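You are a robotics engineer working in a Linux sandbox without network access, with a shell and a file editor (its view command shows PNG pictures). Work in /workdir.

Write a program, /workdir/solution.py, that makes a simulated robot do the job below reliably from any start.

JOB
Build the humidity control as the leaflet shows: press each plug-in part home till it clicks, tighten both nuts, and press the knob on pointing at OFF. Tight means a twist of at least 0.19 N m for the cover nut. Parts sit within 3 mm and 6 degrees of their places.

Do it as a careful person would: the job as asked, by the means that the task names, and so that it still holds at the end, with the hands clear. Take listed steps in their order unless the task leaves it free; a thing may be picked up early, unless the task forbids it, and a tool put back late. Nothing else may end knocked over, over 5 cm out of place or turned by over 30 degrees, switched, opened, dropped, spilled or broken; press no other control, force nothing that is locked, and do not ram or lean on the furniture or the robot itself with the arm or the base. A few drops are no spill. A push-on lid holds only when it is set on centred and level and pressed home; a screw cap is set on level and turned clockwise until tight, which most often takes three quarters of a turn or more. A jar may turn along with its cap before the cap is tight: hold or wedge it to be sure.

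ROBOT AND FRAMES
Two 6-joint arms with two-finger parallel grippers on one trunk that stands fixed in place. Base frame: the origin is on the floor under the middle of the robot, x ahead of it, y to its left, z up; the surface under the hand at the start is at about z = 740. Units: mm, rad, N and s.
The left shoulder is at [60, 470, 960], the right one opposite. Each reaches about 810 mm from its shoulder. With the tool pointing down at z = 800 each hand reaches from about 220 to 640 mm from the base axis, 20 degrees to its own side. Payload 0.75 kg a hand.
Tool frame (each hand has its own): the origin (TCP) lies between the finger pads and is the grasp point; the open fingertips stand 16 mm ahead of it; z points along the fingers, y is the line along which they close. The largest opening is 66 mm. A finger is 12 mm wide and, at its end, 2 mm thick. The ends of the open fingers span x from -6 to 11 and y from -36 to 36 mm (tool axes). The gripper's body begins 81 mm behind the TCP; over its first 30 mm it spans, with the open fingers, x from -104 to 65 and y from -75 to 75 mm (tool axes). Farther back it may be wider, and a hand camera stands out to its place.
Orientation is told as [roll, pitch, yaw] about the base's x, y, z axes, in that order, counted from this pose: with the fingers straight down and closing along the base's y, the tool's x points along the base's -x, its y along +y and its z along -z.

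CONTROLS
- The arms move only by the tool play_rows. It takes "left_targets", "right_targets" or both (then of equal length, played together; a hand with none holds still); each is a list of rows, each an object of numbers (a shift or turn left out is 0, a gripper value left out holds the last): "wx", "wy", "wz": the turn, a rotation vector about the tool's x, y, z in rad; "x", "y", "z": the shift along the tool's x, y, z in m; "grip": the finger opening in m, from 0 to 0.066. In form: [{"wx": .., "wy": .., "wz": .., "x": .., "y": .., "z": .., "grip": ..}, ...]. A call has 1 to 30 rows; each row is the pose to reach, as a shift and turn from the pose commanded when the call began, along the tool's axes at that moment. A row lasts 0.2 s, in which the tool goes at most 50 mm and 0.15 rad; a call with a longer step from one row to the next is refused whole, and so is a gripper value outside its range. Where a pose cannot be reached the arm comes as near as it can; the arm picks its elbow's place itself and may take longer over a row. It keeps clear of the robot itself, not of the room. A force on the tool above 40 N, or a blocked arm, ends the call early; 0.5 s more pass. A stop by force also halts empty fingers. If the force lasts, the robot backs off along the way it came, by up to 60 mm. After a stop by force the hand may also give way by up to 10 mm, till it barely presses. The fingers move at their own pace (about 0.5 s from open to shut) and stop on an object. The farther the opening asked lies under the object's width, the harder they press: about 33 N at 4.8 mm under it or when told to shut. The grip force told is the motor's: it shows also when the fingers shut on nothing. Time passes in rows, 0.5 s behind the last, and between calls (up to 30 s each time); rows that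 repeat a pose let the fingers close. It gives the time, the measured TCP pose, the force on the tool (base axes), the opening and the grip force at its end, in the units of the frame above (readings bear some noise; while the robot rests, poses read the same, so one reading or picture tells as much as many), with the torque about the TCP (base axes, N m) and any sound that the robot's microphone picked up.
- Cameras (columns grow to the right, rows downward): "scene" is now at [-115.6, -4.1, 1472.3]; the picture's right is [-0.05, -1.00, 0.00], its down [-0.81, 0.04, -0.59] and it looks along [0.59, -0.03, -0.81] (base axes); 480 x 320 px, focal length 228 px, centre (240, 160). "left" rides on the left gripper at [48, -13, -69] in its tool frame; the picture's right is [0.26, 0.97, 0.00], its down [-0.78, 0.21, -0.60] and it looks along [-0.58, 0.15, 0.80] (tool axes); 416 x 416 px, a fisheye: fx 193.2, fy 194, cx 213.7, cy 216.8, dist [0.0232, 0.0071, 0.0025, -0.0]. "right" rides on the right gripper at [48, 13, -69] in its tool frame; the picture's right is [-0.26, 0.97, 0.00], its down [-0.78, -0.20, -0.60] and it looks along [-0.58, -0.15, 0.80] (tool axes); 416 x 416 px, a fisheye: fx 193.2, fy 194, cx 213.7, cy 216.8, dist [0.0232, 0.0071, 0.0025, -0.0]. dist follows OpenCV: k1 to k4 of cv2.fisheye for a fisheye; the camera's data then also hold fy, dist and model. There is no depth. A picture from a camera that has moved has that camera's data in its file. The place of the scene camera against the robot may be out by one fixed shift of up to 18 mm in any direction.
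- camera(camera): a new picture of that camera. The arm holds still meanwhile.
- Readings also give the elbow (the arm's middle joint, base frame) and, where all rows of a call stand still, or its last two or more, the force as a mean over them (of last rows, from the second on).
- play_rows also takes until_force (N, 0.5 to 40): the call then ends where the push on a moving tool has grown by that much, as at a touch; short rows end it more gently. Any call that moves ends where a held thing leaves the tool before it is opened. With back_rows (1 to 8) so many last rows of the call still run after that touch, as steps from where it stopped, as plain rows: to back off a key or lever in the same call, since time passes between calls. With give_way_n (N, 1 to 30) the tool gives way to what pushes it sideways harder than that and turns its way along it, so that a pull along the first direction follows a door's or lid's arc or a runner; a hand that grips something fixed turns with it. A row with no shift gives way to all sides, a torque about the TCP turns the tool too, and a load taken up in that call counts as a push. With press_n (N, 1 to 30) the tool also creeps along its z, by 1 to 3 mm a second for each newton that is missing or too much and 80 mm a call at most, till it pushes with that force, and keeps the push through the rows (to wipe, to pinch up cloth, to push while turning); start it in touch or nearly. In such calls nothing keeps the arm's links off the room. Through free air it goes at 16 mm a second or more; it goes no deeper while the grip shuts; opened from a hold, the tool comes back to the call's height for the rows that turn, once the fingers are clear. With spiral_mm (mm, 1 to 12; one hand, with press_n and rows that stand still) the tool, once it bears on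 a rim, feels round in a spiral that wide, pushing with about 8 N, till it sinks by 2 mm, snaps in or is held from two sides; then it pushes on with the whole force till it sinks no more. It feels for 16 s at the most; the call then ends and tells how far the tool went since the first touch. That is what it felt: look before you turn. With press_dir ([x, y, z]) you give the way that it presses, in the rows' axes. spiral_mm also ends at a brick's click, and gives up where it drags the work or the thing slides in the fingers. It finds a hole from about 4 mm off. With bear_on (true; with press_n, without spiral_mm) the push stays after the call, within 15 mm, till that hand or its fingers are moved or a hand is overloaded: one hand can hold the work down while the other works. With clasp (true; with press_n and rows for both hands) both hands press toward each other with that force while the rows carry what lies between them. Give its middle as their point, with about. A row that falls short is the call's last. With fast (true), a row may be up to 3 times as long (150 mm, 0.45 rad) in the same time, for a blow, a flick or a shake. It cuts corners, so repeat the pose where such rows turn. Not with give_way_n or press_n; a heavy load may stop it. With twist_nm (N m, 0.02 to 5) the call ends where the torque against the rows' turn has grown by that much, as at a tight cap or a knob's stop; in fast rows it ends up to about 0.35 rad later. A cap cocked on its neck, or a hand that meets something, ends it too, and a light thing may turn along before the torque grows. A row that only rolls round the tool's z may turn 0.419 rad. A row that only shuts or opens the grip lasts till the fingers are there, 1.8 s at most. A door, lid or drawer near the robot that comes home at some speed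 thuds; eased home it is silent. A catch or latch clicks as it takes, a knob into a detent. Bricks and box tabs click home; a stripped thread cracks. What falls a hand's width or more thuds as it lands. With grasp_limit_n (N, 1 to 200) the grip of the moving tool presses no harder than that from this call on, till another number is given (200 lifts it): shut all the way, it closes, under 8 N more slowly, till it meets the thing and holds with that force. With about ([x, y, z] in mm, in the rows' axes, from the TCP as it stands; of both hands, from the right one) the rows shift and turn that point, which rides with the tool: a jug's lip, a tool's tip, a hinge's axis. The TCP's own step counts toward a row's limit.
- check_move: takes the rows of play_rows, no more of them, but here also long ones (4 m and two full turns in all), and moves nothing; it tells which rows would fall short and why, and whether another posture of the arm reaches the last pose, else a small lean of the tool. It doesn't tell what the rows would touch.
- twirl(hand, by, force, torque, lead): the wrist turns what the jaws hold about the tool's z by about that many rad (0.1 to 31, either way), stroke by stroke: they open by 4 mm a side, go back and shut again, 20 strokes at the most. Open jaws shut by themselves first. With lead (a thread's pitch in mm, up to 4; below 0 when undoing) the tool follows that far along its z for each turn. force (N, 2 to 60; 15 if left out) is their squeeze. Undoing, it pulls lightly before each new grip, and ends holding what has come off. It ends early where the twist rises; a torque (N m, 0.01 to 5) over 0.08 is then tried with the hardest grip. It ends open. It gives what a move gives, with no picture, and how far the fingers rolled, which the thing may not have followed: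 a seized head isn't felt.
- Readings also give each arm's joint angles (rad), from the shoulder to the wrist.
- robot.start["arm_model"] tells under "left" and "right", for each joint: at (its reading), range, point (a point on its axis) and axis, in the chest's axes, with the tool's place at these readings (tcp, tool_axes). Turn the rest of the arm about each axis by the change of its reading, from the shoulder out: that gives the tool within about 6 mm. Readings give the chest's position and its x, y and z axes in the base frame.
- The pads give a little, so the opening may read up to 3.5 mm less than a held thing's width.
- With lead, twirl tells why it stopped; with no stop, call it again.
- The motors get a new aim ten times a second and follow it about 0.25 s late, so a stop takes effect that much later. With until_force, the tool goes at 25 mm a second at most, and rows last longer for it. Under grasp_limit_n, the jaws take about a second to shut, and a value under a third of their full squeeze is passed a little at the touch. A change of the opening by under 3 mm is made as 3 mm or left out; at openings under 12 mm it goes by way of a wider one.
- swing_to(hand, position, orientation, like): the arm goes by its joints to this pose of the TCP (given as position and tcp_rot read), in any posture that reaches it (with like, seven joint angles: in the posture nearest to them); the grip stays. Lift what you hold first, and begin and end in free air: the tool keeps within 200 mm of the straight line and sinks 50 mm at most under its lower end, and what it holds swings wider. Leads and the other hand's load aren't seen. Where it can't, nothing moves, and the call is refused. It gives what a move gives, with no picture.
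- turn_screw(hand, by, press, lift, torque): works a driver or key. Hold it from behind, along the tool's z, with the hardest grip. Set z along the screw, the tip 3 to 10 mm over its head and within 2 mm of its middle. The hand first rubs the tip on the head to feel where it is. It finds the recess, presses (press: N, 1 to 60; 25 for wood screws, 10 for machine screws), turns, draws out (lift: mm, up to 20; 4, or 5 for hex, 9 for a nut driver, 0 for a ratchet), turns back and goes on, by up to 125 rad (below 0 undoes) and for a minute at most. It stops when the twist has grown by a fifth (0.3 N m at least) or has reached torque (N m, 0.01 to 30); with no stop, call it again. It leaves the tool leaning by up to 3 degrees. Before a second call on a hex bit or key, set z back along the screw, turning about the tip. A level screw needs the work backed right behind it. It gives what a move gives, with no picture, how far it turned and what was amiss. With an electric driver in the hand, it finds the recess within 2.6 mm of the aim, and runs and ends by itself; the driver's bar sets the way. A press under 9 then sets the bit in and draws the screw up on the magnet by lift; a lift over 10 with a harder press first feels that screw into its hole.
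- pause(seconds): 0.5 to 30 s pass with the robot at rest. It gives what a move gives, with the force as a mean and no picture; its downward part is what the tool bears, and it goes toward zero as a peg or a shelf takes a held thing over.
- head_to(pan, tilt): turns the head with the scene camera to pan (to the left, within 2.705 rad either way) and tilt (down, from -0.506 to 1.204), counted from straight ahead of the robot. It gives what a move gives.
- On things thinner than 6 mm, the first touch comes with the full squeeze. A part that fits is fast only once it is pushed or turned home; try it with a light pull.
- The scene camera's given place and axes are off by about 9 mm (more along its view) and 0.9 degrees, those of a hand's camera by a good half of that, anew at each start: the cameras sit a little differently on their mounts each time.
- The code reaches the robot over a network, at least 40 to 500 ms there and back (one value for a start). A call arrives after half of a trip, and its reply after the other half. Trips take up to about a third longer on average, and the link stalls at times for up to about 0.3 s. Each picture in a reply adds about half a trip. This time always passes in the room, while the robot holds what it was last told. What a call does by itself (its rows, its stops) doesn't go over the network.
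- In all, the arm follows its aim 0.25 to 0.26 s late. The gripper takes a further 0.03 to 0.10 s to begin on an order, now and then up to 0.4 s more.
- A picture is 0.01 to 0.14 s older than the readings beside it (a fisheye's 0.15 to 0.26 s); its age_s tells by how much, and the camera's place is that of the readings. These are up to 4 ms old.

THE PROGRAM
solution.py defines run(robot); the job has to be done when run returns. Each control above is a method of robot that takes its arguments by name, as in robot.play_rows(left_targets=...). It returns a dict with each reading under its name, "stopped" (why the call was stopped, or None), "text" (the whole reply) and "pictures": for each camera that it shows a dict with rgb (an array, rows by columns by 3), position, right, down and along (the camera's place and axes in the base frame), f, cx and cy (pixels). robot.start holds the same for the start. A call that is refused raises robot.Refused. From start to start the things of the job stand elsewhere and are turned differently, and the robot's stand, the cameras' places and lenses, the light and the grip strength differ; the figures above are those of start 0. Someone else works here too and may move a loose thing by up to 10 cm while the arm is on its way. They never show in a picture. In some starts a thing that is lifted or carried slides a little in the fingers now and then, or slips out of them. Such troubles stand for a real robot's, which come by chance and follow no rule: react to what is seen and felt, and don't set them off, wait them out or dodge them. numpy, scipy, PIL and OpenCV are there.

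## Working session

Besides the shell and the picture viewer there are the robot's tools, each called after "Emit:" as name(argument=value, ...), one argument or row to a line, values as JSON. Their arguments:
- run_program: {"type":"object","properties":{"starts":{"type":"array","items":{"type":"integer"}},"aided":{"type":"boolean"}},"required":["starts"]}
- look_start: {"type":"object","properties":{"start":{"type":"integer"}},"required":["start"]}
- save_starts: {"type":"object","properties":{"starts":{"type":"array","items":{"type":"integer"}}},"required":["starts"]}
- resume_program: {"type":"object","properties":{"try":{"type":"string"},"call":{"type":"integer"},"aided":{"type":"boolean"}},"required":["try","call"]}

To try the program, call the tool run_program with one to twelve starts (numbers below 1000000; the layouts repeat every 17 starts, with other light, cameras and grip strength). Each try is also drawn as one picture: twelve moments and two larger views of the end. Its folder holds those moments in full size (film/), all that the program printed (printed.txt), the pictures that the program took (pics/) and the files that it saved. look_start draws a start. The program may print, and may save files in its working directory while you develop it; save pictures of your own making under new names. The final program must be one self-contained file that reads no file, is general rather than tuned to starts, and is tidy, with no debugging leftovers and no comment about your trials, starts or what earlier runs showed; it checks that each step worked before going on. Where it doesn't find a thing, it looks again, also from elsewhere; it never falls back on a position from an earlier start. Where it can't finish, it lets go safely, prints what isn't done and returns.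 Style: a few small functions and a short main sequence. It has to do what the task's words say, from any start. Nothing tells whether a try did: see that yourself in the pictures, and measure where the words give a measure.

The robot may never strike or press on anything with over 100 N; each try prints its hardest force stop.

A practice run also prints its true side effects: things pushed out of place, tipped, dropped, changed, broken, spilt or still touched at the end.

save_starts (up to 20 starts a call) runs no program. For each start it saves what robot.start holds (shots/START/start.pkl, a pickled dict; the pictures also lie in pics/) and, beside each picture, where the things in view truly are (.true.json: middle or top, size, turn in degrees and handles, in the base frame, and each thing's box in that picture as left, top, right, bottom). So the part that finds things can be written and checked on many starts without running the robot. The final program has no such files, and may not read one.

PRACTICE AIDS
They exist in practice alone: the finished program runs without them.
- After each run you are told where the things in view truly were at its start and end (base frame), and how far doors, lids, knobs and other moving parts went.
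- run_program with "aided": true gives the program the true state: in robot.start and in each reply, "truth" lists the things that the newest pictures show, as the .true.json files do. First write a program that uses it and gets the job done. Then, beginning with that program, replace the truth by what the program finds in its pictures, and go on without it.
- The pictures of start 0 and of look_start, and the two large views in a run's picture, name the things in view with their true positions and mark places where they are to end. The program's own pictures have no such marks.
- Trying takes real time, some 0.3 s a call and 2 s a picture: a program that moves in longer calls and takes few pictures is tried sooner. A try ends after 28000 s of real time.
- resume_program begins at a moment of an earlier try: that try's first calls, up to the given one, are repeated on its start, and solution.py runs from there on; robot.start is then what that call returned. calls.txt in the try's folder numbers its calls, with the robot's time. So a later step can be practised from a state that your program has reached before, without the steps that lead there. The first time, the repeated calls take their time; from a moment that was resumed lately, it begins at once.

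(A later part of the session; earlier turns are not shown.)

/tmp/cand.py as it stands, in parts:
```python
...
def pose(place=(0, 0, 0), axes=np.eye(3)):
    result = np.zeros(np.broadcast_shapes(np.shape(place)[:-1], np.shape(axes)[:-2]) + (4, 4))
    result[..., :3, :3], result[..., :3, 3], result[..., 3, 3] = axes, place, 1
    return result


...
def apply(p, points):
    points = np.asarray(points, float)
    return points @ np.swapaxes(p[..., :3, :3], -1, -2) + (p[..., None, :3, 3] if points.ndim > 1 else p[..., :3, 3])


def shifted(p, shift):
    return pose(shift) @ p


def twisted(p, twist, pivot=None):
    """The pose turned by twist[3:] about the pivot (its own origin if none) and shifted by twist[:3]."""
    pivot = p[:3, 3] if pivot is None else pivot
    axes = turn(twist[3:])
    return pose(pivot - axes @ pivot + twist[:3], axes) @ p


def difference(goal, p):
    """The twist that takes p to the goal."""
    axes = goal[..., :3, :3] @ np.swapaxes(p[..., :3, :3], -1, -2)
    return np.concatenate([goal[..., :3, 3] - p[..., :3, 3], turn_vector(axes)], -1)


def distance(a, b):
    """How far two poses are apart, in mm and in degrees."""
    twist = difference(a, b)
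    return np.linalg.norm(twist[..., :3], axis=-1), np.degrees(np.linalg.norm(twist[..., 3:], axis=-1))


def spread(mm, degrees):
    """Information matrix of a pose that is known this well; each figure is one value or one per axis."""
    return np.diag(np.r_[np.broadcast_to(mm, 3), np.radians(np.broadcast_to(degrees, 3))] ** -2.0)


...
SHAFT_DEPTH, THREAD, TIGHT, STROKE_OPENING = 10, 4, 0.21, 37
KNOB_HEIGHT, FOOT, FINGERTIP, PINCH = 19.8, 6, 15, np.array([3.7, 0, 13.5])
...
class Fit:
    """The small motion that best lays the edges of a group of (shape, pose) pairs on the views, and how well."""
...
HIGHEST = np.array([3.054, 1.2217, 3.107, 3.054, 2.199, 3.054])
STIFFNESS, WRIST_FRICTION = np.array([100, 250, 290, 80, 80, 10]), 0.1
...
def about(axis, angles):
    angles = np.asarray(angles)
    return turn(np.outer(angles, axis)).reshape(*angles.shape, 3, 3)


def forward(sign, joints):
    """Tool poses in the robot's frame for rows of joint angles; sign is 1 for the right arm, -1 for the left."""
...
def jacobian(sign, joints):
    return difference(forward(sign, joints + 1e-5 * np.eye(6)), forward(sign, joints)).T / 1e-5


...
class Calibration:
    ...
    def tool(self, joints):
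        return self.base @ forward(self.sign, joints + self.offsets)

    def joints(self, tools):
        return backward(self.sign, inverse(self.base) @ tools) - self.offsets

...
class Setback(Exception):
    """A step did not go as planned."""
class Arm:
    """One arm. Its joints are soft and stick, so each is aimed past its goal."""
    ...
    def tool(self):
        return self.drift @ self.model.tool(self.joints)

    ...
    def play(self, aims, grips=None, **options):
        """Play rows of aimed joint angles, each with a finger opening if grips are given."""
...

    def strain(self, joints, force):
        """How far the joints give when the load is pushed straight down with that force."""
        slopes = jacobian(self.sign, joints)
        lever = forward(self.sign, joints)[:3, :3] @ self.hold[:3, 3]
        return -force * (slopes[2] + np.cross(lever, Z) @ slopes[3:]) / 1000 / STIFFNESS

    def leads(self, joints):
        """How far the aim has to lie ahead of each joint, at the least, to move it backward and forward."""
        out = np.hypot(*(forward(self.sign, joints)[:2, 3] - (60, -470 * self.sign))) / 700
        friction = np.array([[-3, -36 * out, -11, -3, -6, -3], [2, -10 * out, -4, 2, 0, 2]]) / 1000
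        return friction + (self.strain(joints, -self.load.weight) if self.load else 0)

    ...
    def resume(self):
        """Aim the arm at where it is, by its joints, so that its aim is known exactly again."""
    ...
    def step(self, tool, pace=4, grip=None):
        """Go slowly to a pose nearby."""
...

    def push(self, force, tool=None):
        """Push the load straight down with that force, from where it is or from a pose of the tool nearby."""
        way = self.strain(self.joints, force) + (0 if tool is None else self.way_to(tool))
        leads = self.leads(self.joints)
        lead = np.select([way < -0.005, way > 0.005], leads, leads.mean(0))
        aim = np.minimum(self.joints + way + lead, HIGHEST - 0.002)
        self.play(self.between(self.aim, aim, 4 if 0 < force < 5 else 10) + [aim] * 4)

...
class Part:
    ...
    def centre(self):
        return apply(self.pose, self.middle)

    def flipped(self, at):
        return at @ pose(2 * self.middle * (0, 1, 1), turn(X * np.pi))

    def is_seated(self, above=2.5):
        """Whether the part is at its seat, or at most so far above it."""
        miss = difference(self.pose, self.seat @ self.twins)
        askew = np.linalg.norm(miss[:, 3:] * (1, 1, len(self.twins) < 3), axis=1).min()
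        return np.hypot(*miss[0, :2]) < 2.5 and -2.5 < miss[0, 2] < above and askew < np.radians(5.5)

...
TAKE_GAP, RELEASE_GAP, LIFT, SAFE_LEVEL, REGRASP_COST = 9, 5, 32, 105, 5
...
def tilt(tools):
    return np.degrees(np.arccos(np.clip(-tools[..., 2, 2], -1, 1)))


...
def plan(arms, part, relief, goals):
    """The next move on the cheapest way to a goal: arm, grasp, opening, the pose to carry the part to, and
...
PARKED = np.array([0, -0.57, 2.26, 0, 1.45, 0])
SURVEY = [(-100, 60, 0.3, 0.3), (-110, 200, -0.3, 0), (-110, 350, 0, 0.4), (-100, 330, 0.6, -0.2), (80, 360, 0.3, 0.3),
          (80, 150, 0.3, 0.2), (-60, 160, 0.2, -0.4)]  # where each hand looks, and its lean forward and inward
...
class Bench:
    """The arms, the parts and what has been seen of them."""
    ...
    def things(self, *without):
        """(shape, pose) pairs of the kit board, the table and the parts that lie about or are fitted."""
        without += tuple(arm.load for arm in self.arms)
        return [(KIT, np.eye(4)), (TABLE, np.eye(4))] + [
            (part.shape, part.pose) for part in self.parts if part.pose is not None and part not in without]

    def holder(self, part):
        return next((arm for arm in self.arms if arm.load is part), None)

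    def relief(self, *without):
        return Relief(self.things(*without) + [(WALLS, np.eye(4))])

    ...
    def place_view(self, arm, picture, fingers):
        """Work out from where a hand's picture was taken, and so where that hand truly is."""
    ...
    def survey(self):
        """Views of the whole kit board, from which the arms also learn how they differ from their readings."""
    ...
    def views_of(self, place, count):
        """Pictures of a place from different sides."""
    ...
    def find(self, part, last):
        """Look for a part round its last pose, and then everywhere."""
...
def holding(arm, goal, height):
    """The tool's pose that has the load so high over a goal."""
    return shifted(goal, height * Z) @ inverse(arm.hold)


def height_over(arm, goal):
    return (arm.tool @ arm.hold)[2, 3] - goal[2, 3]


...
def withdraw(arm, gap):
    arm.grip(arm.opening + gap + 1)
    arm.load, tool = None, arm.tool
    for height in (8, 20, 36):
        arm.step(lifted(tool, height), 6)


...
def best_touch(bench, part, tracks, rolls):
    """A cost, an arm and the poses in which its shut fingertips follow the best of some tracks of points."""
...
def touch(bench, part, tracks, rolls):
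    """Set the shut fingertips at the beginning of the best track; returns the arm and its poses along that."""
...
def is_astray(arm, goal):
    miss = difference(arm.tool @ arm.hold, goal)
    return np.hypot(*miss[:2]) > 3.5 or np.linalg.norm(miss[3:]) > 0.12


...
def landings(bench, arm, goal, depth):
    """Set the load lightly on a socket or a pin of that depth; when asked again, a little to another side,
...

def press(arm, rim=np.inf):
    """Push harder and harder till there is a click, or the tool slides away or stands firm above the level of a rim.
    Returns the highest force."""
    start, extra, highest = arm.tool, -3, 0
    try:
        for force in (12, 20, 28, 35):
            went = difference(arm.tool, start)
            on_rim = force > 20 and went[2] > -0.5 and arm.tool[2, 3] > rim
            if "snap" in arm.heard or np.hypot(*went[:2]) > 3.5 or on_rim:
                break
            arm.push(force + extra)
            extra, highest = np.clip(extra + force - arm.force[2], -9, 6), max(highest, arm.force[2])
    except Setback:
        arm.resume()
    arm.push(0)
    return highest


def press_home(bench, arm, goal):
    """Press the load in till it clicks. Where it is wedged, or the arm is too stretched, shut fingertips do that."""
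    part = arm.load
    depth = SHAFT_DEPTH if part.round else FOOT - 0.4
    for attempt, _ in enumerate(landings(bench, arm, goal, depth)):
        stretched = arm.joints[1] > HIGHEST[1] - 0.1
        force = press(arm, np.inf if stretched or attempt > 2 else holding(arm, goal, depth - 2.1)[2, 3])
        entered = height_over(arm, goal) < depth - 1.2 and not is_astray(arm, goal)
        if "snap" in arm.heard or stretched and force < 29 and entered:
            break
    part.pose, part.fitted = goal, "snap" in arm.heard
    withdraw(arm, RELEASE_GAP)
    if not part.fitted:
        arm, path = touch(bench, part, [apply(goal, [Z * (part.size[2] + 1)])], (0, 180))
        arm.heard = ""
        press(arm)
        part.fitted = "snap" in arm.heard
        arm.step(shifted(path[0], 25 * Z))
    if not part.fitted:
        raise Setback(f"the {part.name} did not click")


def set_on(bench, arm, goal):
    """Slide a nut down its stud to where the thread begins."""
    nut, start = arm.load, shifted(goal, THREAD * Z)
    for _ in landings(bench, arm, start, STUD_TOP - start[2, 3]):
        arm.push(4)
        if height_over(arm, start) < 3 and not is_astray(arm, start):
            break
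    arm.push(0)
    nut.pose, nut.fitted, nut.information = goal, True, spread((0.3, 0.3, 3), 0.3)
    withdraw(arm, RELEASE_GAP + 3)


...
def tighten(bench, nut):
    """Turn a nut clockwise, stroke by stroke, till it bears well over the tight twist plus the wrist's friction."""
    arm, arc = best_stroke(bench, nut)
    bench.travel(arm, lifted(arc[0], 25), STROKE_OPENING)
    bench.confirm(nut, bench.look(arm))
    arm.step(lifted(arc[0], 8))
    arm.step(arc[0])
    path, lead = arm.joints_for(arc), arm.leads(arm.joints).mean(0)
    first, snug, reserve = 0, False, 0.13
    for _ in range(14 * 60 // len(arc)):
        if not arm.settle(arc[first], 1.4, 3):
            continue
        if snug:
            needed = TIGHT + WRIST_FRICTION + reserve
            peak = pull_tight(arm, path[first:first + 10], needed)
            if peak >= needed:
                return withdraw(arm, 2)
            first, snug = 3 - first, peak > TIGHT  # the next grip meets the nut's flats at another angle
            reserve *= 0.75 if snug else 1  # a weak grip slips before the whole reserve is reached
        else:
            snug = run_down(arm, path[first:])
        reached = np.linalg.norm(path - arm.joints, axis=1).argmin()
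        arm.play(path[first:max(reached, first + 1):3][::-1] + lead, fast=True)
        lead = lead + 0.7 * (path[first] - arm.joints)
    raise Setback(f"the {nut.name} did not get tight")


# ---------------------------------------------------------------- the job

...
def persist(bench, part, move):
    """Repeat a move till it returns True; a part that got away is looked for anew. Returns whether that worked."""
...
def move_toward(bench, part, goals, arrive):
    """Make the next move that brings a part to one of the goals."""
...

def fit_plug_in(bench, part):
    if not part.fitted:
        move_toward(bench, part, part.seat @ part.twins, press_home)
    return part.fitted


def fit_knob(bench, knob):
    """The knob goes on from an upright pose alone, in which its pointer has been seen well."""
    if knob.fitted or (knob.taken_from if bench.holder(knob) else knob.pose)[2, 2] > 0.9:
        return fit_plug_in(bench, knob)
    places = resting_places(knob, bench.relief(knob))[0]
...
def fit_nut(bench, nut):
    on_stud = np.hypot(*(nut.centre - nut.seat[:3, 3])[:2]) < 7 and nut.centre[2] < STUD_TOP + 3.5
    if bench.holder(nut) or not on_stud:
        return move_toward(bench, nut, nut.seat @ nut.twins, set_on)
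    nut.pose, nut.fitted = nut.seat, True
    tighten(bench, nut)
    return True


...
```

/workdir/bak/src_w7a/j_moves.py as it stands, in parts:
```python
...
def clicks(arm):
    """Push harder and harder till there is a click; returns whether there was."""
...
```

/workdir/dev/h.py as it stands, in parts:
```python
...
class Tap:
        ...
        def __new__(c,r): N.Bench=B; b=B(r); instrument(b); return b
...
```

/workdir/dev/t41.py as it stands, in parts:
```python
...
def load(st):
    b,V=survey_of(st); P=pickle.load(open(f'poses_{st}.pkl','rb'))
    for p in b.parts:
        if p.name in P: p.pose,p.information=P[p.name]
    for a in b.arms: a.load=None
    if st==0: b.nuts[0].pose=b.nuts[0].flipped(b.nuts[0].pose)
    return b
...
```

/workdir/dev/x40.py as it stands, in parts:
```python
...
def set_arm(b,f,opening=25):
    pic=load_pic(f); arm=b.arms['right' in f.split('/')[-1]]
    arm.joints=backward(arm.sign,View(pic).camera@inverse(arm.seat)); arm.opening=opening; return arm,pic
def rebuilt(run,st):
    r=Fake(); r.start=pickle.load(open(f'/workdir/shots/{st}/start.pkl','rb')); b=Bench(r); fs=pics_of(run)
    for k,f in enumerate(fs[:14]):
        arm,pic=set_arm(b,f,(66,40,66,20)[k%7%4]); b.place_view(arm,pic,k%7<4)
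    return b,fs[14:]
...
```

```bash
cd /workdir; grep -n "is_seated\|strain(" src/*.py; python - <<'E'
def sub(f,a,b):
    s=open(f).read(); assert s.count(a)==1,(f,a,s.count(a)); open(f,'w').write(s.replace(a,b))
f='src/e_arm.py'
sub(f,'''    def strain(self, joints, force):
        """How far the joints give when the load is pushed straight down with that force."""
        slopes = jacobian(self.sign, joints)
        lever = forward(self.sign, joints)[:3, :3] @ self.hold[:3, 3]
        return -force * (slopes[2] + np.cross(lever, Z) @ slopes[3:]) / 1000 / STIFFNESS
''','''    def strain(self, joints, force):
        """How far the joints give when the load is pushed with that force vector."""
        lever = forward(self.sign, joints)[:3, :3] @ self.hold[:3, 3]
        return np.r_[force, np.cross(lever, force)] @ jacobian(self.sign, joints) / 1000 / STIFFNESS
''')
sub(f,'self.strain(joints, -self.load.weight)','self.strain(joints, self.load.weight * Z)')
sub(f,'''    def push(self, force, tool=None):
        """Push the load straight down with that force, from where it is or from a pose of the tool nearby."""
        way = self.strain(self.joints, force) +''','''    def push(self, force, tool=None, aside=0):
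        """Push the load down with that force and aside with another, from where it is or from a tool pose nearby."""
        way = self.strain(self.joints, aside - force * Z) +''')
f='src/f_parts.py'
sub(f,'''    def is_seated(self, above=2.5):
        """Whether the part is at its seat, or at most so far above it."""''','''    def is_seated(self, degrees=5.5):
        """Whether the part is at its seat, and askew by no more than so many degrees."""''')
sub(f,'np.hypot(*miss[0, :2]) < 2.5 and -2.5 < miss[0, 2] < above and askew < np.radians(5.5)','np.hypot(*miss[0, :2]) < 2.5 and abs(miss[0, 2]) < 2.5 and askew < np.radians(degrees)')
f='src/j_moves.py'
s=open(f).read()
a=s.index('def press(arm, rim'); b=s.index('def set_on(')
s=s[:a]+'''def press(arm, rim=np.inf):
    """Push harder and harder, then rock the part under the full push in case it is cocked. It ends at a click, or
    where the tool slides away or stands firm above the level of a rim. Returns the highest force."""
    start, extra, highest = arm.tool, -3, 0
    pushes = [(force, 0 * X) for force in (12, 20, 28, 35)]
    pushes += [(34, strength * side) for strength in (6, 10) for side in (Y, -Y, X, -X)]
    try:
        for force, aside in pushes:
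            went = difference(arm.tool, start)
            on_rim = force > 20 and went[2] > -0.5 and arm.tool[2, 3] > rim
            if "snap" in arm.heard or np.hypot(*went[:2]) > (7 if aside.any() else 3.5) or on_rim:
                break
            arm.push(force + extra, aside=aside)
            extra, highest = np.clip(extra + force - arm.force[2], -9, 6), max(highest, arm.force[2])
    except Setback:
        arm.resume()
    arm.push(0)
    return highest


def press_with_tips(bench, part):
    """Press on the top of a part that stands in its socket with the shut fingertips, till it clicks."""
    arm, path = touch(bench, part, [apply(part.pose, [Z * (part.size[2] + 1)])], (0, 180))
    arm.heard = ""
    press(arm)
    part.fitted = "snap" in arm.heard
    arm.step(shifted(path[0], 25 * Z))
    if not part.fitted:
        part.misses.append(path[0])
        raise Setback(f"the {part.name} did not click")
    part.pose = min(part.seat @ part.twins, key=lambda seat: distance(seat, part.pose)[1])


def press_home(bench, arm, goal):
    """Press the load in till it clicks. Where it is wedged, or the arm is too stretched, shut fingertips do that."""
    part = arm.load
    depth = SHAFT_DEPTH if part.round else FOOT - 0.4
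    for attempt, _ in enumerate(landings(bench, arm, goal, depth)):
        stretched = arm.joints[1] > HIGHEST[1] - 0.1
        force = press(arm, np.inf if stretched or attempt > 2 else holding(arm, goal, depth - 2.1)[2, 3])
        entered = height_over(arm, goal) < depth - 1.2 and not is_astray(arm, goal)
        if "snap" in arm.heard or stretched and force < 29 and entered:
            break
    part.pose, part.fitted = goal, "snap" in arm.heard
    withdraw(arm, RELEASE_GAP)
    if not part.fitted:
        press_with_tips(bench, part)


'''+s[b:]
open(f,'w').write(s)
sub(f,'''    """Turn a nut clockwise, stroke by stroke, till it bears well over the tight twist plus the wrist's friction."""''',
'''    """Turn a nut clockwise, stroke by stroke, till it bears well over the tight twist plus the wrist's friction.
    Returns whether it came to that."""''')
sub(f,'''                return withdraw(arm, 2)
''','''                withdraw(arm, 2)
                return True
''')
sub(f,'''    raise Setback(f"the {nut.name} did not get tight")''','''    withdraw(arm, 2)
    return False


def is_upside_down(bench, nut):
    """Look from three sides which way up a nut sits on its stud, and note its pose."""
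    views, prior = bench.views_of(nut.centre, 3), spread((1, 1, 3), 0.3)
    fits = [Fit(views, [(nut.shape, shifted(at, rise * Z))], bench.things(nut), prior, 6, nut.centre, 1.5)
            for at in (nut.seat, nut.flipped(nut.seat)) for rise in (0, THREAD)]
    fit = max(fits, key=lambda option: option.score)
    nut.pose, nut.information = fit.pose, fit.information + prior
    return nut.pose[2, 2] < 0''')
f='src/k_job.py'
sub(f,'''def fit_plug_in(bench, part):
    if not part.fitted:
        move_toward(bench, part, part.seat @ part.twins, press_home)
    return part.fitted
''','''def fit_plug_in(bench, part):
    """A part that stands in its socket is never pulled out again, since the circuit board may come up with it."""
    if part.fitted:
        return True
    if bench.holder(part) or not part.is_seated(5.5 if part.round else 13):
        move_toward(bench, part, part.seat @ part.twins, press_home)
    else:
        press_with_tips(bench, part)
    return part.fitted
''')
sub(f,'''    if bench.holder(nut) or not on_stud:
        return move_toward(bench, nut, nut.seat @ nut.twins, set_on)
    nut.pose, nut.fitted = nut.seat, True
    tighten(bench, nut)
    return True
''','''    if bench.holder(nut) or not on_stud or nut.pose[2, 2] < 0:
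        return move_toward(bench, nut, nut.seat @ nut.twins, set_on)
    nut.pose, nut.fitted = nut.seat, True
    if tighten(bench, nut):
        return True
    if not is_upside_down(bench, nut):
        raise Setback(f"the {nut.name} did not get tight")
    print(f"{nut.name}: it sits upside down and has to come off")
    nut.fitted = False
''')
E
cat src/[a-k]_*.py > /tmp/cand.py; awk 'length>120' /tmp/cand.py; head -20 dev/h.py
cat > /tmp/stub.py <<'E'


def run(robot):
    arm = Arm.__new__(Arm)
    arm.robot, arm.name, arm.sign, arm.heard, arm.load, arm.hold = robot, "right", 1, "", None, pose(PINCH)
    arm.read(robot.start)
    Arm.tool = property(lambda s: forward(s.sign, s.joints))
    old = Arm.read
    def read(s, reply):
        old(s, reply)
        print(reply["right_position"], s.force.round(1), reply.get("heard"), reply.get("stopped"))
    Arm.read = read
    def truth():
        for th in robot.camera(camera="right")["truth"]:
            if "relay" in th["name"]: print("  ", th["centre"], th["tilt"], th["foot_top_z"])
    arm.resume(); arm.push(0); truth()
    print(press(arm), arm.heard); truth()
    arm.play([arm.aim - (0, 0.05, 0, 0, 0, 0)] * 3); truth()
E
cat /tmp/cand.py /tmp/stub.py > solution.py
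```

```text
src/e_arm.py:80:    def strain(self, joints, force):
src/e_arm.py:90:        return friction + (self.strain(joints, -self.load.weight) if self.load else 0)
src/e_arm.py:141:        way = self.strain(self.joints, force) + (0 if tool is None else self.way_to(tool))
src/f_parts.py:46:    def is_seated(self, above=2.5):
src/k_job.py:90:    if bench.holder(part) or not part.is_seated():
src/k_job.py:110:    if bench.refit(part, views, spread(2, (0.3, 0.3, 5) if part.small else 2)) > 0.45 and part.is_seated():
"experiment harness"
import sys; sys.path.insert(0,'/workdir/dev')
from n import *
import n as N, os
def tofile(): sys.stdout=open('log.txt','w',buffering=1)
class Tap:
    def __init__(s,robot,n0=0): s._r=robot; s.n=n0; s.start=robot.start; s.Refused=robot.Refused; s.log=[]; s.verbose=False
    def __getattr__(s,name):
        if name.startswith('_'): raise AttributeError(name)
        f=getattr(s._r,name)
        def g(*a,**k):
            try: r=f(*a,**k)
            except s.Refused as e: print('REFUSED',name,e); raise
            s.n+=1
            extra={a:b for a,b in r.items() if not a.startswith(('left_','right_','chest','head','stop','left joints','right joints')) and a not in('text','time','pictures','truth','taken')}
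            if extra or r['stopped']: print(f'   #{s.n}',(r['stopped'] or '').replace('; the commanded pose is now the measured one','').replace('stopped in ',''),str(extra).replace('tool went since the first touch','went'),r.get('left_mean force') if 'left_targets' in k else r.get('right_mean force'))
            if 'truth' in r: s.truth=r['truth']
            return r
        return g
    def __getstate__(s): return {}
```

Emit:
resume_program(
  try="076_start1034",
  call=406,
  aided=true,
)

```text
start 1034: the program ran to its end; ended at 749 s after 13 calls; force stops 0; side effects: none; picture: runs/078_start1034/film.png
truly, at the start (base frame, mm): circuit board middle [540.0, 295.0, 796.0], turned -90.0 degrees; control cover middle [556.0, -290.0, 783.0], turned -64.0 degrees; plug-in relay middle [620.0, 161.0, 763.0], turned -31.0 degrees; plug-in relay middle [320.0, 127.0, 763.0], turned -175.0 degrees; purple fuse middle [455.0, 168.0, 756.0], turned 129.0 degrees; red fuse middle [418.0, 274.0, 756.0], turned 17.0 degrees; humidity sensor middle [417.0, 141.0, 759.0], turned 22.0 degrees; green terminal plug middle [334.0, -132.0, 758.0], turned -124.0 degrees; orange terminal plug middle [346.0, -85.0, 758.0], turned -99.0 degrees; blue terminal plug middle [333.0, -207.0, 758.0], turned 24.0 degrees; grey terminal plug middle [375.0, -100.0, 765.0], turned -90.0 degrees; cover nut middle [414.0, -350.0, 749.0], turned -178.0 degrees; cover nut middle [324.0, -277.0, 758.0], turned 169.0 degrees; control knob middle [381.0, 9.0, 762.0], turned 1.0 degrees; control kit board middle [470.0, 40.0, 750.0], turned -90.0 degrees; control case middle [515.0, 40.0, 787.0], turned -90.0 degrees
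truly, at the end (base frame, mm): circuit board middle [515.0, 39.0, 800.0], turned -90.0 degrees; control cover middle [556.0, -290.0, 783.0], turned -64.0 degrees; plug-in relay middle [550.0, -15.0, 787.0], turned -90.0 degrees; plug-in relay middle [551.0, 34.0, 786.0], turned 89.0 degrees; purple fuse middle [512.0, 99.0, 780.0], turned 89.0 degrees; red fuse middle [512.0, 69.0, 780.0], turned 89.0 degrees; humidity sensor middle [511.0, -9.0, 784.0], turned 90.0 degrees; green terminal plug middle [334.0, -132.0, 758.0], turned -124.0 degrees; orange terminal plug middle [346.0, -86.0, 758.0], turned -99.0 degrees; blue terminal plug middle [333.0, -208.0, 758.0], turned 24.0 degrees; grey terminal plug middle [375.0, -100.0, 765.0], turned -90.0 degrees; cover nut middle [324.0, -277.0, 758.0], turned 169.0 degrees; control knob middle [381.0, 9.0, 762.0], turned 1.0 degrees; control case middle [514.0, 39.0, 787.0], turned -90.0 degrees; control kit board middle [470.0, 40.0, 750.0], turned -90.0 degrees; humidity control leaflet middle [793.0, 122.0, 873.0], turned -97.0 degrees
[547.1, -18.6, 820.5] [1.5 0.2 2.3] None None
[547.7, -18.1, 820.7] [-2.2 -1.9  0.2] None None
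   [551.0, -15.0, 787.0] 8 [768.0, 806.0]
   [551.0, 34.0, 786.0] 1 [768.0, 803.0]
[548.0, -18.3, 820.3] [ 2.9  2.4 12.6] None None
[548.1, -18.4, 819.9] [ 0.6  0.4 20.3] None None
[547.9, -18.4, 819.7] [ 2.6  2.5 26.5] None None
[547.9, -18.5, 819.5] [ 4.   3.5 35.4] None None
[547.6, -17.9, 819.4] [ 2.8 -1.2 30.7] None None
[547.3, -18.8, 819.2] [ 2.4  6.5 34.7] snap None
[547.5, -17.9, 820.4] [1.1 0.5 0.8] None None
35.39 snap
   [550.0, -15.0, 787.0] 6 [768.0, 805.0]
   [551.0, 34.0, 786.0] 1 [768.0, 803.0]
[549.9, -16.2, 836.1] [ 1.8  1.6 -3.7] None None
   [550.0, -15.0, 787.0] 6 [768.0, 805.0]
   [551.0, 34.0, 786.0] 1 [768.0, 803.0]
```

Emit:
save_starts(
  starts=[1020],
)

```text
shots/1020: start.pkl, pics/000_scene.true.json, pics/000_right.true.json, pics/000_left.true.json
```

```bash
cd /workdir; python - <<'E'
s=open('/tmp/stub.py').read()
s=s.replace('''    arm.play([arm.aim - (0, 0.05''','''    arm.push(30); truth()
    for side in (Y, X, -X, -Y, Y):
        print("side", side); arm.push(33, aside=10 * side); truth()
    arm.push(33); truth(); arm.push(0); truth()
    arm.play([arm.aim - (0, 0.05''').replace('if "relay" in th["name"]:','if "relay" in th["name"] and th["centre"][1] < 0:')
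open('/tmp/stub2.py','w').write(s)
E
cat /tmp/cand.py /tmp/stub2.py > solution.py
cat > dev/x46.py <<'E'
import sys; sys.path.insert(0,'/workdir/dev')
from x40 import *
b,fs=rebuilt('076_start1020',1020)
for p in [b.pcb,b.cover]+b.plug_ins+b.nuts: p.pose,p.fitted,p.information=p.seat,True,spread(1,.5)
for n,k in ((861,0),(962,1),(1157,1),(1344,1),(2466,1),(1157,0)):
    f=glob.glob(f'/workdir/runs/076_start1020/pics/{n}_*.png')[0]
    arm,pic=set_arm(b,f,37); v=b.place_view(arm,pic,False); nut=b.nuts[k]
    fits=[Fit([v],[(nut.shape,shifted(at,rise*Z))],b.things(nut),spread((1,1,3),.3),6,nut.centre,1.5) for at in (nut.seat,nut.flipped(nut.seat)) for rise in (0,THREAD)]
    print(n,k,v.placed,[(round(ft.score,2),ft.count,(apply(ft.pose,nut.middle)-nut.centre).round(1).tolist()) for ft in fits],flush=True)
    if n==1157 and k: best=max(fits,key=lambda o:o.score).pose
nut=b.nuts[1]; nut.pose,nut.fitted=best,False
for a in b.arms: a.joints=PARKED.copy()
step=plan(b.arms,nut,b.relief(nut),nut.seat@nut.twins)
print(None if step is None else (step[0].name,step[2],step[3].round(2),step[4],tilt(nut.pose@step[1])))
E
head -12 dev/n.py; cd dev; (timeout 200 python x46.py > /tmp/x46.txt 2>&1 &) 
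```

```text
"final-style code plus dev helpers"
import glob,pickle,json,time
for f in sorted(glob.glob('/workdir/src/[a-y]_*.py')): exec(compile(open(f).read(),f,'exec'))
from u import load_pic,save,grid,label,bright
import u
np.set_printoptions(precision=2,suppress=True,linewidth=170)
def truth(st):
    T={}
    for c in['scene','left','right']:
        for t in json.load(open(f'/workdir/shots/{st%17}/pics/000_{c}.true.json'))['things']:
            if not any(t['centre']==o['centre'] for o in T.get(t['name'],[])): T.setdefault(t['name'],[]).append(t)
    return T
```

Emit:
resume_program(
  try="076_start1034",
  call=406,
  aided=true,
)

```text
start 1034: the program crashed; ended at 759 s after 18 calls; force stops 1, the hardest at 41 N; side effects: none; picture: runs/080_start1034/film.png
truly, at the start (base frame, mm): circuit board middle [540.0, 295.0, 796.0], turned -90.0 degrees; control cover middle [556.0, -290.0, 783.0], turned -64.0 degrees; plug-in relay middle [620.0, 161.0, 763.0], turned -31.0 degrees; plug-in relay middle [320.0, 127.0, 763.0], turned -175.0 degrees; purple fuse middle [455.0, 168.0, 756.0], turned 129.0 degrees; red fuse middle [418.0, 274.0, 756.0], turned 17.0 degrees; humidity sensor middle [417.0, 141.0, 759.0], turned 22.0 degrees; green terminal plug middle [334.0, -132.0, 758.0], turned -124.0 degrees; orange terminal plug middle [346.0, -85.0, 758.0], turned -99.0 degrees; blue terminal plug middle [333.0, -207.0, 758.0], turned 24.0 degrees; grey terminal plug middle [375.0, -100.0, 765.0], turned -90.0 degrees; cover nut middle [414.0, -350.0, 749.0], turned -178.0 degrees; cover nut middle [324.0, -277.0, 758.0], turned 169.0 degrees; control knob middle [381.0, 9.0, 762.0], turned 1.0 degrees; control kit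 board middle [470.0, 40.0, 750.0], turned -90.0 degrees; control case middle [515.0, 40.0, 787.0], turned -90.0 degrees
truly, at the end (base frame, mm): circuit board middle [514.0, 39.0, 800.0], turned -90.0 degrees; control cover middle [556.0, -290.0, 783.0], turned -64.0 degrees; plug-in relay middle [549.0, -13.0, 786.0], turned -89.0 degrees; plug-in relay middle [550.0, 35.0, 786.0], turned 89.0 degrees; purple fuse middle [512.0, 100.0, 780.0], turned 88.0 degrees; red fuse middle [512.0, 70.0, 780.0], turned 89.0 degrees; humidity sensor middle [510.0, -9.0, 784.0], turned 90.0 degrees; green terminal plug middle [334.0, -133.0, 758.0], turned -124.0 degrees; orange terminal plug middle [346.0, -86.0, 758.0], turned -99.0 degrees; blue terminal plug middle [333.0, -208.0, 758.0], turned 24.0 degrees; grey terminal plug middle [375.0, -100.0, 765.0], turned -90.0 degrees; cover nut middle [324.0, -277.0, 758.0], turned 169.0 degrees; control knob middle [381.0, 9.0, 762.0], turned 1.0 degrees; control case middle [514.0, 39.0, 787.0], turned -90.0 degrees; control kit board middle [470.0, 40.0, 750.0], turned -90.0 degrees; humidity control leaflet middle [793.0, 122.0, 873.0], turned -97.0 degrees
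[547.1, -18.6, 820.5] [1.5 0.2 2.3] None None
[547.7, -18.1, 820.7] [-2.2 -1.9  0.2] None None
   [551.0, -15.0, 787.0] 8 [768.0, 806.0]
[548.0, -18.3, 820.3] [ 2.9  2.4 12.6] None None
[548.1, -18.4, 819.9] [ 0.6  0.4 20.3] None None
[547.9, -18.4, 819.7] [ 2.6  2.5 26.5] None None
[547.9, -18.5, 819.5] [ 4.   3.5 35.4] None None
[547.6, -17.9, 819.4] [ 2.8 -1.2 30.7] None None
[547.6, -18.6, 819.2] [ 4.5  8.4 35. ] snap None
[547.9, -17.7, 820.4] [3.8 2.8 1.7] None None
35.39 snap
   [551.0, -15.0, 787.0] 6 [768.0, 805.0]
[547.5, -18.8, 819.1] [ 3.5  3.  30.6] None None
   [550.0, -16.0, 787.0] 7 [768.0, 805.0]
side [0. 1. 0.]
[545.1, -14.9, 818.3] [ 1.1 -4.2 30. ] None None
   [549.0, -14.0, 786.0] 4 [768.0, 805.0]
side [1. 0. 0.]
[546.5, -15.9, 818.4] [-6.   1.2 29.8] None None
   [549.0, -14.0, 786.0] 2 [768.0, 804.0]
side [-1. -0. -0.]
[544.8, -14.8, 818.8] [15.9  8.8 33.3] None stopped in row 9 (right hand): the force on the tool passed its limit at 41 N (the readings are from after the stop); the commanded pose is now the measured one
Traceback (most recent call last):
  File "solution.py", line 2124, in run
    print("side", side); arm.push(33, aside=10 * side); truth()
                         ~~~~~~~~^^^^^^^^^^^^^^^^^^^^^
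  File "solution.py", line 737, in push
    self.play(self.between(self.aim, aim, 4 if 0 < force < 5 else 10) + [aim] * 4)
    ~~~~~~~~~^^^^^^^^^^^^^^^^^^^^^^^^^^^^^^^^^^^^^^^^^^^^^^^^^^^^^^^^^^^^^^^^^^^^^
  File "solution.py", line 661, in play
    raise Setback(f"the {self.name} arm was stopped: {self.reply['stopped']}")
<run_path>.Setback: the right arm was stopped: stopped in row 9 (right hand): the force on the tool passed its limit at 41 N (the readings are from after the stop); the commanded pose is now the measured one
```

```bash
cd /workdir; cat runs/079_start1034/printed.txt; cat /tmp/x46.txt
```

```text
861 0 True [(np.float64(0.77), 136, [-0.1, 0.1, 4.5]), (np.float64(0.77), 136, [-0.0, 0.1, 4.6]), (np.float64(0.59), 176, [-0.1, 0.0, 7.0]), (np.float64(0.6), 176, [-0.0, -0.0, 7.2])]
962 1 True [(np.float64(0.77), 90, [-0.6, 1.7, -5.2]), (np.float64(0.28), 147, [-0.2, 0.1, 4.4]), (np.float64(0.79), 137, [-0.5, 1.5, -1.9]), (np.float64(0.79), 137, [-0.5, 1.4, -1.8])]
1157 1 True [(np.float64(0.83), 87, [-0.4, 1.9, -5.1]), (np.float64(0.28), 142, [0.0, 0.6, 4.1]), (np.float64(0.82), 136, [-0.3, 1.6, -1.9]), (np.float64(0.82), 136, [-0.3, 1.5, -1.7])]
1344 1 True [(np.float64(0.81), 85, [-0.6, 2.1, -5.4]), (np.float64(0.3), 142, [-0.3, 0.5, 4.2]), (np.float64(0.81), 135, [-0.5, 1.8, -2.0]), (np.float64(0.8), 135, [-0.5, 1.6, -1.9])]
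2466 1 True [(np.float64(0.77), 84, [0.2, 2.9, -5.4]), (np.float64(0.29), 142, [0.5, 0.9, 4.6]), (np.float64(0.79), 134, [0.3, 2.6, -2.0]), (np.float64(0.79), 134, [0.3, 2.4, -1.9])]
1157 0 True [(np.float64(0.7), 55, [0.3, -0.1, -1.2]), (np.float64(0.7), 55, [0.2, -0.3, -1.1]), (np.float64(0.6), 71, [0.5, 0.1, 1.6]), (np.float64(0.6), 71, [0.6, -0.0, 1.8])]
('right', np.float64(30.7), array([[  1. ,   0. ,   0. ,  45. ],
       [  0. ,   1. ,   0. , -86. ],
       [  0. ,   0. ,   1. ,  59.5],
       [  0. ,   0. ,   0. ,   1. ]]), np.True_, np.float64(19.61502394959087))
cat: runs/079_start1034/printed.txt: No such file or directory
```

Emit:
save_starts(
  starts=[1034],
)

```text
shots/1034: start.pkl, pics/000_scene.true.json, pics/000_right.true.json, pics/000_left.true.json
```

```bash
cd /workdir; grep -n -A4 "^def tilt\|^def unit\|^def about" src/a_geometry.py; python - <<'E'
def sub(f,a,b):
    s=open(f).read(); assert s.count(a)==1,(f,a,s.count(a)); open(f,'w').write(s.replace(a,b))
f='src/j_moves.py'
s=open(f).read()
a=s.index('def press(arm, rim'); b=s.index('def press_home(')
s=s[:a]+'''def press(arm, forces=(12, 20, 28, 35), asides=(), rim=np.inf):
    """Push harder and harder, and then also aside, till there is a click, or the tool slides away or stands firm
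    above the level of a rim. Returns the highest force."""
    start, extra, highest = arm.tool, -3, 0
    try:
        for force, aside in [(force, 0 * X) for force in forces] + [(31, aside) for aside in asides]:
            went = difference(arm.tool, start)
            on_rim = force > 20 and went[2] > -0.5 and arm.tool[2, 3] > rim
            if "snap" in arm.heard or np.hypot(*went[:2]) > (7 if aside.any() else 3.5) or on_rim:
                break
            arm.push(force + extra, aside=aside)
            extra, highest = np.clip(extra + force - arm.force[2], -9, 6), max(highest, arm.force[2])
    except Setback:
        arm.resume()
    arm.push(0)
    return highest


def press_with_tips(bench, part):
    """Press a part that stands in its socket home with the shut fingertips, and upright if it is cocked."""
    seat = min(part.seat @ part.twins, key=lambda twin: distance(twin, part.pose)[1])
    for _ in range(4):
        bench.refit(part, bench.views_of(part.centre, 3), spread(2, 6), 10)
        if part.fitted and tilt(part.pose) > 176.5:
            break
        arm, path = touch(bench, part, [apply(part.pose, [Z * (part.size[2] + 1)])], (0, 180))
        lean, arm.heard = part.pose[:3, 2] @ arm.model.base[:3, :3], ""
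        back, across, _ = about(Z, np.arctan2(-lean[1], -lean[0])).T
        if part.fitted:
            press(arm, (12, 24), [8 * back])
        else:
            press(arm, asides=[6 * back, 10 * back, 8 * across, -8 * across, -6 * back, 10 * back])
        part.fitted = part.fitted or "snap" in arm.heard
        arm.step(shifted(path[0], 25 * Z))
        if not part.fitted:
            part.misses.append(path[0])
            raise Setback(f"the {part.name} did not click")
    part.pose = seat


'''+s[b:]
open(f,'w').write(s)
sub(f,'force = press(arm, np.inf if stretched','force = press(arm, rim=np.inf if stretched')
sub(f,'''    fit = max(fits, key=lambda option: option.score)
    nut.pose,''','''    sunk = np.array([nut.centre[2] - apply(fit.pose, nut.middle)[2] for fit in fits])  # into the cover, as it cannot be
    fit = fits[np.argmax([fit.score for fit in fits] - 0.1 * np.maximum(sunk - 1, 0))]
    nut.pose,''')
s=open('dev/x46.py').read()
s=s.replace("best=max(fits,key=lambda o:o.score).pose","b.views_of=lambda p,c:[v]; print(is_upside_down(b,nut)); best=nut.flipped(nut.seat); nut.pose=nut.seat").replace("((861,0),(962,1),(1157,1),(1344,1),(2466,1),(1157,0))","((861,0),(962,1),(1157,1))")
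open('dev/x46.py','w').write(s)
E
cat src/[a-k]_*.py > /tmp/cand.py; awk 'length>120' /tmp/cand.py
cat > /tmp/stub3.py <<'E'


def run(robot):
    import pickle
    now = robot.start
    class Fake:
        Refused = robot.Refused
        start = pickle.load(open("/workdir/shots/1034/start.pkl", "rb"))
        def swing_to(s, **k): raise s.Refused("offline")
    bench = Bench(Fake())
    bench.robot = robot
    for arm in bench.arms:
        arm.robot = robot; arm.read(now); arm.resume()
    for p in [bench.pcb] + bench.plug_ins[:4]: p.pose, p.fitted, p.information = p.seat, True, spread(1, .5)
    part = bench.plug_ins[4]
    part.pose = part.seat
    bench.arms[1].step(shifted(bench.arms[1].tool, 30 * Z))
    SURVEY[:] = SURVEY[:4]
    bench.arms = bench.arms[::-1]
    bench.survey()
    bench.arms = bench.arms[::-1]
    old = Bench.refit
    def refit(s, p, *a):
        sc = old(s, p, *a)
        print("refit", round(sc, 2), round(180 - tilt(p.pose), 1), p.pose[:3, 2].round(2), difference(p.pose, p.seat)[:3].round(1), p.fitted,
              [(th["centre"], th["tilt"]) for th in robot.camera(camera="scene")["truth"] if "relay" in th["name"] and th["centre"][1] < 0])
        return sc
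    Bench.refit = refit
    oldpush = Arm.push
    def push(s, force, tool=None, aside=0):
        oldpush(s, force, tool, aside); print(s.name, round(force), np.round(aside, 1), s.tool[:3, 3].round(1), s.force.round(1), s.heard)
    Arm.push = push
    part.pose = None
    bench.find(part, part.seat)
    print("found", round(180 - tilt(part.pose), 1), difference(part.pose, part.seat)[:3].round(1), part.is_seated(13))
    if not part.is_seated(13): part.pose = part.seat; press_with_tips(bench, part)
    print(persist(bench, part, fit_plug_in))
E
cat /tmp/cand.py /tmp/stub3.py > solution.py; cd dev; (timeout 200 python x46.py > /tmp/x46.txt 2>&1 &)
```

```text
21:def unit(v):
22-    return v / np.maximum(np.linalg.norm(v, axis=-1, keepdims=True), 1e-12)
23-
24-
25-def turn(vector):
```

Emit:
resume_program(
  try="076_start1034",
  call=406,
  aided=true,
)

```text
start 1034: the program ran to its end; ended at 1613 s after 320 calls; force stops 0; side effects: none; picture: runs/082_start1034/film.png
truly, at the start (base frame, mm): circuit board middle [540.0, 295.0, 796.0], turned -90.0 degrees; control cover middle [556.0, -290.0, 783.0], turned -64.0 degrees; plug-in relay middle [620.0, 161.0, 763.0], turned -31.0 degrees; plug-in relay middle [320.0, 127.0, 763.0], turned -175.0 degrees; purple fuse middle [455.0, 168.0, 756.0], turned 129.0 degrees; red fuse middle [418.0, 274.0, 756.0], turned 17.0 degrees; humidity sensor middle [417.0, 141.0, 759.0], turned 22.0 degrees; green terminal plug middle [334.0, -132.0, 758.0], turned -124.0 degrees; orange terminal plug middle [346.0, -85.0, 758.0], turned -99.0 degrees; blue terminal plug middle [333.0, -207.0, 758.0], turned 24.0 degrees; grey terminal plug middle [375.0, -100.0, 765.0], turned -90.0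 degrees; cover nut middle [414.0, -350.0, 749.0], turned -178.0 degrees; cover nut middle [324.0, -277.0, 758.0], turned 169.0 degrees; control knob middle [381.0, 9.0, 762.0], turned 1.0 degrees; control kit board middle [470.0, 40.0, 750.0], turned -90.0 degrees; control case middle [515.0, 40.0, 787.0], turned -90.0 degrees
truly, at the end (base frame, mm): circuit board middle [515.0, 39.0, 800.0], turned -90.0 degrees; control cover middle [556.0, -290.0, 783.0], turned -64.0 degrees; plug-in relay middle [551.0, -15.0, 787.0], turned -90.0 degrees; plug-in relay middle [551.0, 35.0, 786.0], turned 89.0 degrees; purple fuse middle [513.0, 99.0, 780.0], turned 89.0 degrees; red fuse middle [513.0, 69.0, 780.0], turned 89.0 degrees; humidity sensor middle [511.0, -9.0, 784.0], turned 90.0 degrees; green terminal plug middle [334.0, -132.0, 758.0], turned -124.0 degrees; orange terminal plug middle [346.0, -86.0, 758.0], turned -99.0 degrees; blue terminal plug middle [333.0, -208.0, 758.0], turned 24.0 degrees; grey terminal plug middle [375.0, -100.0, 765.0], turned -90.0 degrees; cover nut middle [324.0, -277.0, 758.0], turned 169.0 degrees; control knob middle [381.0, 9.0, 762.0], turned 1.0 degrees; control case middle [515.0, 39.0, 787.0], turned -90.0 degrees; control kit board middle [470.0, 40.0, 750.0], turned -90.0 degrees; humidity control leaflet middle [793.0, 122.0, 873.0], turned -97.0 degrees
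found 7.9 [0.7 0.2 1.3] True
refit 0.89 7.9 [-0.01 -0.14  0.99] [0.6 0.2 1.3] False [([551.0, -15.0, 787.0], 8)]
second relay: the second relay is out of reach
refit 0.9 7.9 [-0.01 -0.14  0.99] [0.8 0.2 1.3] False [([551.0, -15.0, 787.0], 8)]
second relay: the second relay is out of reach
refit 0.89 7.9 [-0.01 -0.14  0.99] [0.8 0.3 1.2] False [([551.0, -15.0, 787.0], 8)]
second relay: the second relay is out of reach
refit 0.89 7.8 [-0.01 -0.14  0.99] [0.7 0.2 1.2] False [([551.0, -15.0, 787.0], 8)]
second relay: the second relay is out of reach
refit 0.89 7.9 [-0.01 -0.14  0.99] [0.7 0.2 1.2] False [([551.0, -15.0, 787.0], 8)]
second relay: the second relay is out of reach
refit 0.89 7.9 [-0.01 -0.14  0.99] [0.7 0.2 1.3] False [([551.0, -15.0, 787.0], 8)]
second relay: the second relay is out of reach
refit 0.9 7.9 [-0.01 -0.14  0.99] [0.7 0.3 1.3] False [([551.0, -15.0, 787.0], 8)]
second relay: the second relay is out of reach
refit 0.89 7.9 [-0.01 -0.14  0.99] [0.8 0.2 1.2] False [([551.0, -15.0, 787.0], 8)]
second relay: the second relay is out of reach
refit 0.9 7.8 [-0.01 -0.14  0.99] [0.8 0.3 1.4] False [([551.0, -15.0, 787.0], 8)]
second relay: the second relay is out of reach
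refit 0.89 8.0 [-0.01 -0.14  0.99] [0.8 0.3 1.2] False [([551.0, -15.0, 787.0], 8)]
second relay: the second relay is out of reach
False
```

```bash
cd /workdir; cat $(ls -d runs/08*_start1034 | tail -1)/printed.txt; cat /tmp/x46.txt
```

```text
found 7.9 [0.7 0.2 1.3] True
refit 0.89 7.9 [-0.01 -0.14  0.99] [0.6 0.2 1.3] False [([551.0, -15.0, 787.0], 8)]
second relay: the second relay is out of reach
refit 0.9 7.9 [-0.01 -0.14  0.99] [0.8 0.2 1.3] False [([551.0, -15.0, 787.0], 8)]
second relay: the second relay is out of reach
refit 0.89 7.9 [-0.01 -0.14  0.99] [0.8 0.3 1.2] False [([551.0, -15.0, 787.0], 8)]
second relay: the second relay is out of reach
refit 0.89 7.8 [-0.01 -0.14  0.99] [0.7 0.2 1.2] False [([551.0, -15.0, 787.0], 8)]
second relay: the second relay is out of reach
refit 0.89 7.9 [-0.01 -0.14  0.99] [0.7 0.2 1.2] False [([551.0, -15.0, 787.0], 8)]
second relay: the second relay is out of reach
refit 0.89 7.9 [-0.01 -0.14  0.99] [0.7 0.2 1.3] False [([551.0, -15.0, 787.0], 8)]
second relay: the second relay is out of reach
refit 0.9 7.9 [-0.01 -0.14  0.99] [0.7 0.3 1.3] False [([551.0, -15.0, 787.0], 8)]
second relay: the second relay is out of reach
refit 0.89 7.9 [-0.01 -0.14  0.99] [0.8 0.2 1.2] False [([551.0, -15.0, 787.0], 8)]
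second relay: the second relay is out of reach
refit 0.9 7.8 [-0.01 -0.14  0.99] [0.8 0.3 1.4] False [([551.0, -15.0, 787.0], 8)]
second relay: the second relay is out of reach
refit 0.89 8.0 [-0.01 -0.14  0.99] [0.8 0.3 1.2] False [([551.0, -15.0, 787.0], 8)]
second relay: the second relay is out of reach
False
861 0 True [(np.float64(0.77), 136, [-0.1, 0.1, 4.5]), (np.float64(0.77), 136, [-0.0, 0.1, 4.6]), (np.float64(0.59), 176, [-0.1, 0.0, 7.0]), (np.float64(0.6), 176, [-0.0, -0.0, 7.2])]
962 1 True [(np.float64(0.77), 90, [-0.6, 1.7, -5.2]), (np.float64(0.28), 147, [-0.2, 0.1, 4.4]), (np.float64(0.79), 137, [-0.5, 1.5, -1.9]), (np.float64(0.79), 137, [-0.5, 1.4, -1.8])]
1157 1 True [(np.float64(0.83), 87, [-0.4, 1.9, -5.1]), (np.float64(0.28), 142, [0.0, 0.6, 4.1]), (np.float64(0.82), 136, [-0.3, 1.6, -1.9]), (np.float64(0.82), 136, [-0.3, 1.5, -1.7])]
True
('left', np.float64(30.7), array([[ -0.43,   0.75,  -0.5 , -41.82],
       [  0.25,  -0.43,  -0.87, 300.5 ],
       [ -0.87,  -0.5 ,   0.  ,  12.35],
       [  0.  ,   0.  ,   0.  ,   1.  ]]), np.False_, np.float64(40.00000000000001))
```

```bash
cd /workdir; python - <<'E'
def sub(f,a,b):
    s=open(f).read(); assert s.count(a)==1,(f,a,s.count(a)); open(f,'w').write(s.replace(a,b))
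sub('src/j_moves.py','''        arm, path = touch(bench, part, [apply(part.pose, [Z * (part.size[2] + 1)])], (0, 180))
''','''        top = np.r_[apply(part.pose, Z * part.size[2])[:2], apply(part.pose, part.shape.corners)[:, 2].max() + 1.5]
        arm, path = touch(bench, part, [top[None]], (0, 180))
''')
s=open('/tmp/stub3.py').read()
s=s.replace('''    part.pose = None
    bench.find(part, part.seat)
''','').replace('print(persist(bench, part, fit_plug_in))','print(fit_plug_in(bench, part))').replace('SURVEY[:4]','SURVEY[:2]')
open('/tmp/stub3.py','w').write(s)
E
cat > dev/x47.py <<'E'
import sys; sys.path.insert(0,'/workdir/dev')
from x40 import *
r=Fake(); r.start=pickle.load(open('/workdir/shots/1034/start.pkl','rb')); b=Bench(r)
b.pcb.pose=b.pcb.seat
for k,part in enumerate(b.plug_ins):
    out=[]
    for w in ((0,0,0),(8,0,0),(0,-11,0)) if k in (0,4,6) else ((3,3,0),):
        part.pose=twisted(part.seat,np.r_[0.7,0.2,1.2 if any(w) else 0,np.radians(w)],part.seat[:3,3])
        top = np.r_[apply(part.pose, Z * part.size[2])[:2], apply(part.pose, part.shape.corners)[:, 2].max() + 1.5]
        c,arm,path=best_touch(b,part,[top[None]],(0,180)); out.append((round(float(c),1),arm and arm.name,None if arm is None else round(float(tilt(path[0])))))
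    part.pose=part.seat; print(part.name,out,flush=True)
b.cover.pose=b.cover.seat; part=b.knob; part.pose=part.seat
top = np.r_[apply(part.pose, Z * part.size[2])[:2], apply(part.pose, part.shape.corners)[:, 2].max() + 1.5]
print(best_touch(b,part,[top[None]],(0,180))[0], tilt(part.pose))
E
cat src/[a-k]_*.py > /tmp/cand.py; awk 'length>120' /tmp/cand.py; cat /tmp/cand.py /tmp/stub3.py > solution.py; cd dev; timeout 60 python x47.py
```

```text
red fuse [(0.6, 'left', 21), (0.6, 'left', 21), (0.5, 'left', 21)]
purple fuse [(0.5, 'left', 18)]
sensor [(0.6, 'right', 24)]
first relay [(0.7, 'left', 27)]
second relay [(0.7, 'right', 30), (0.7, 'right', 27), (0.7, 'right', 27)]
green plug [(0.5, 'left', 18)]
orange plug [(0.5, 'left', 18), (0.5, 'left', 18), (0.5, 'left', 18)]
blue plug [(0.6, 'left', 21)]
grey plug [(0.5, 'right', 21)]
0.5609990794092284 180.0
```

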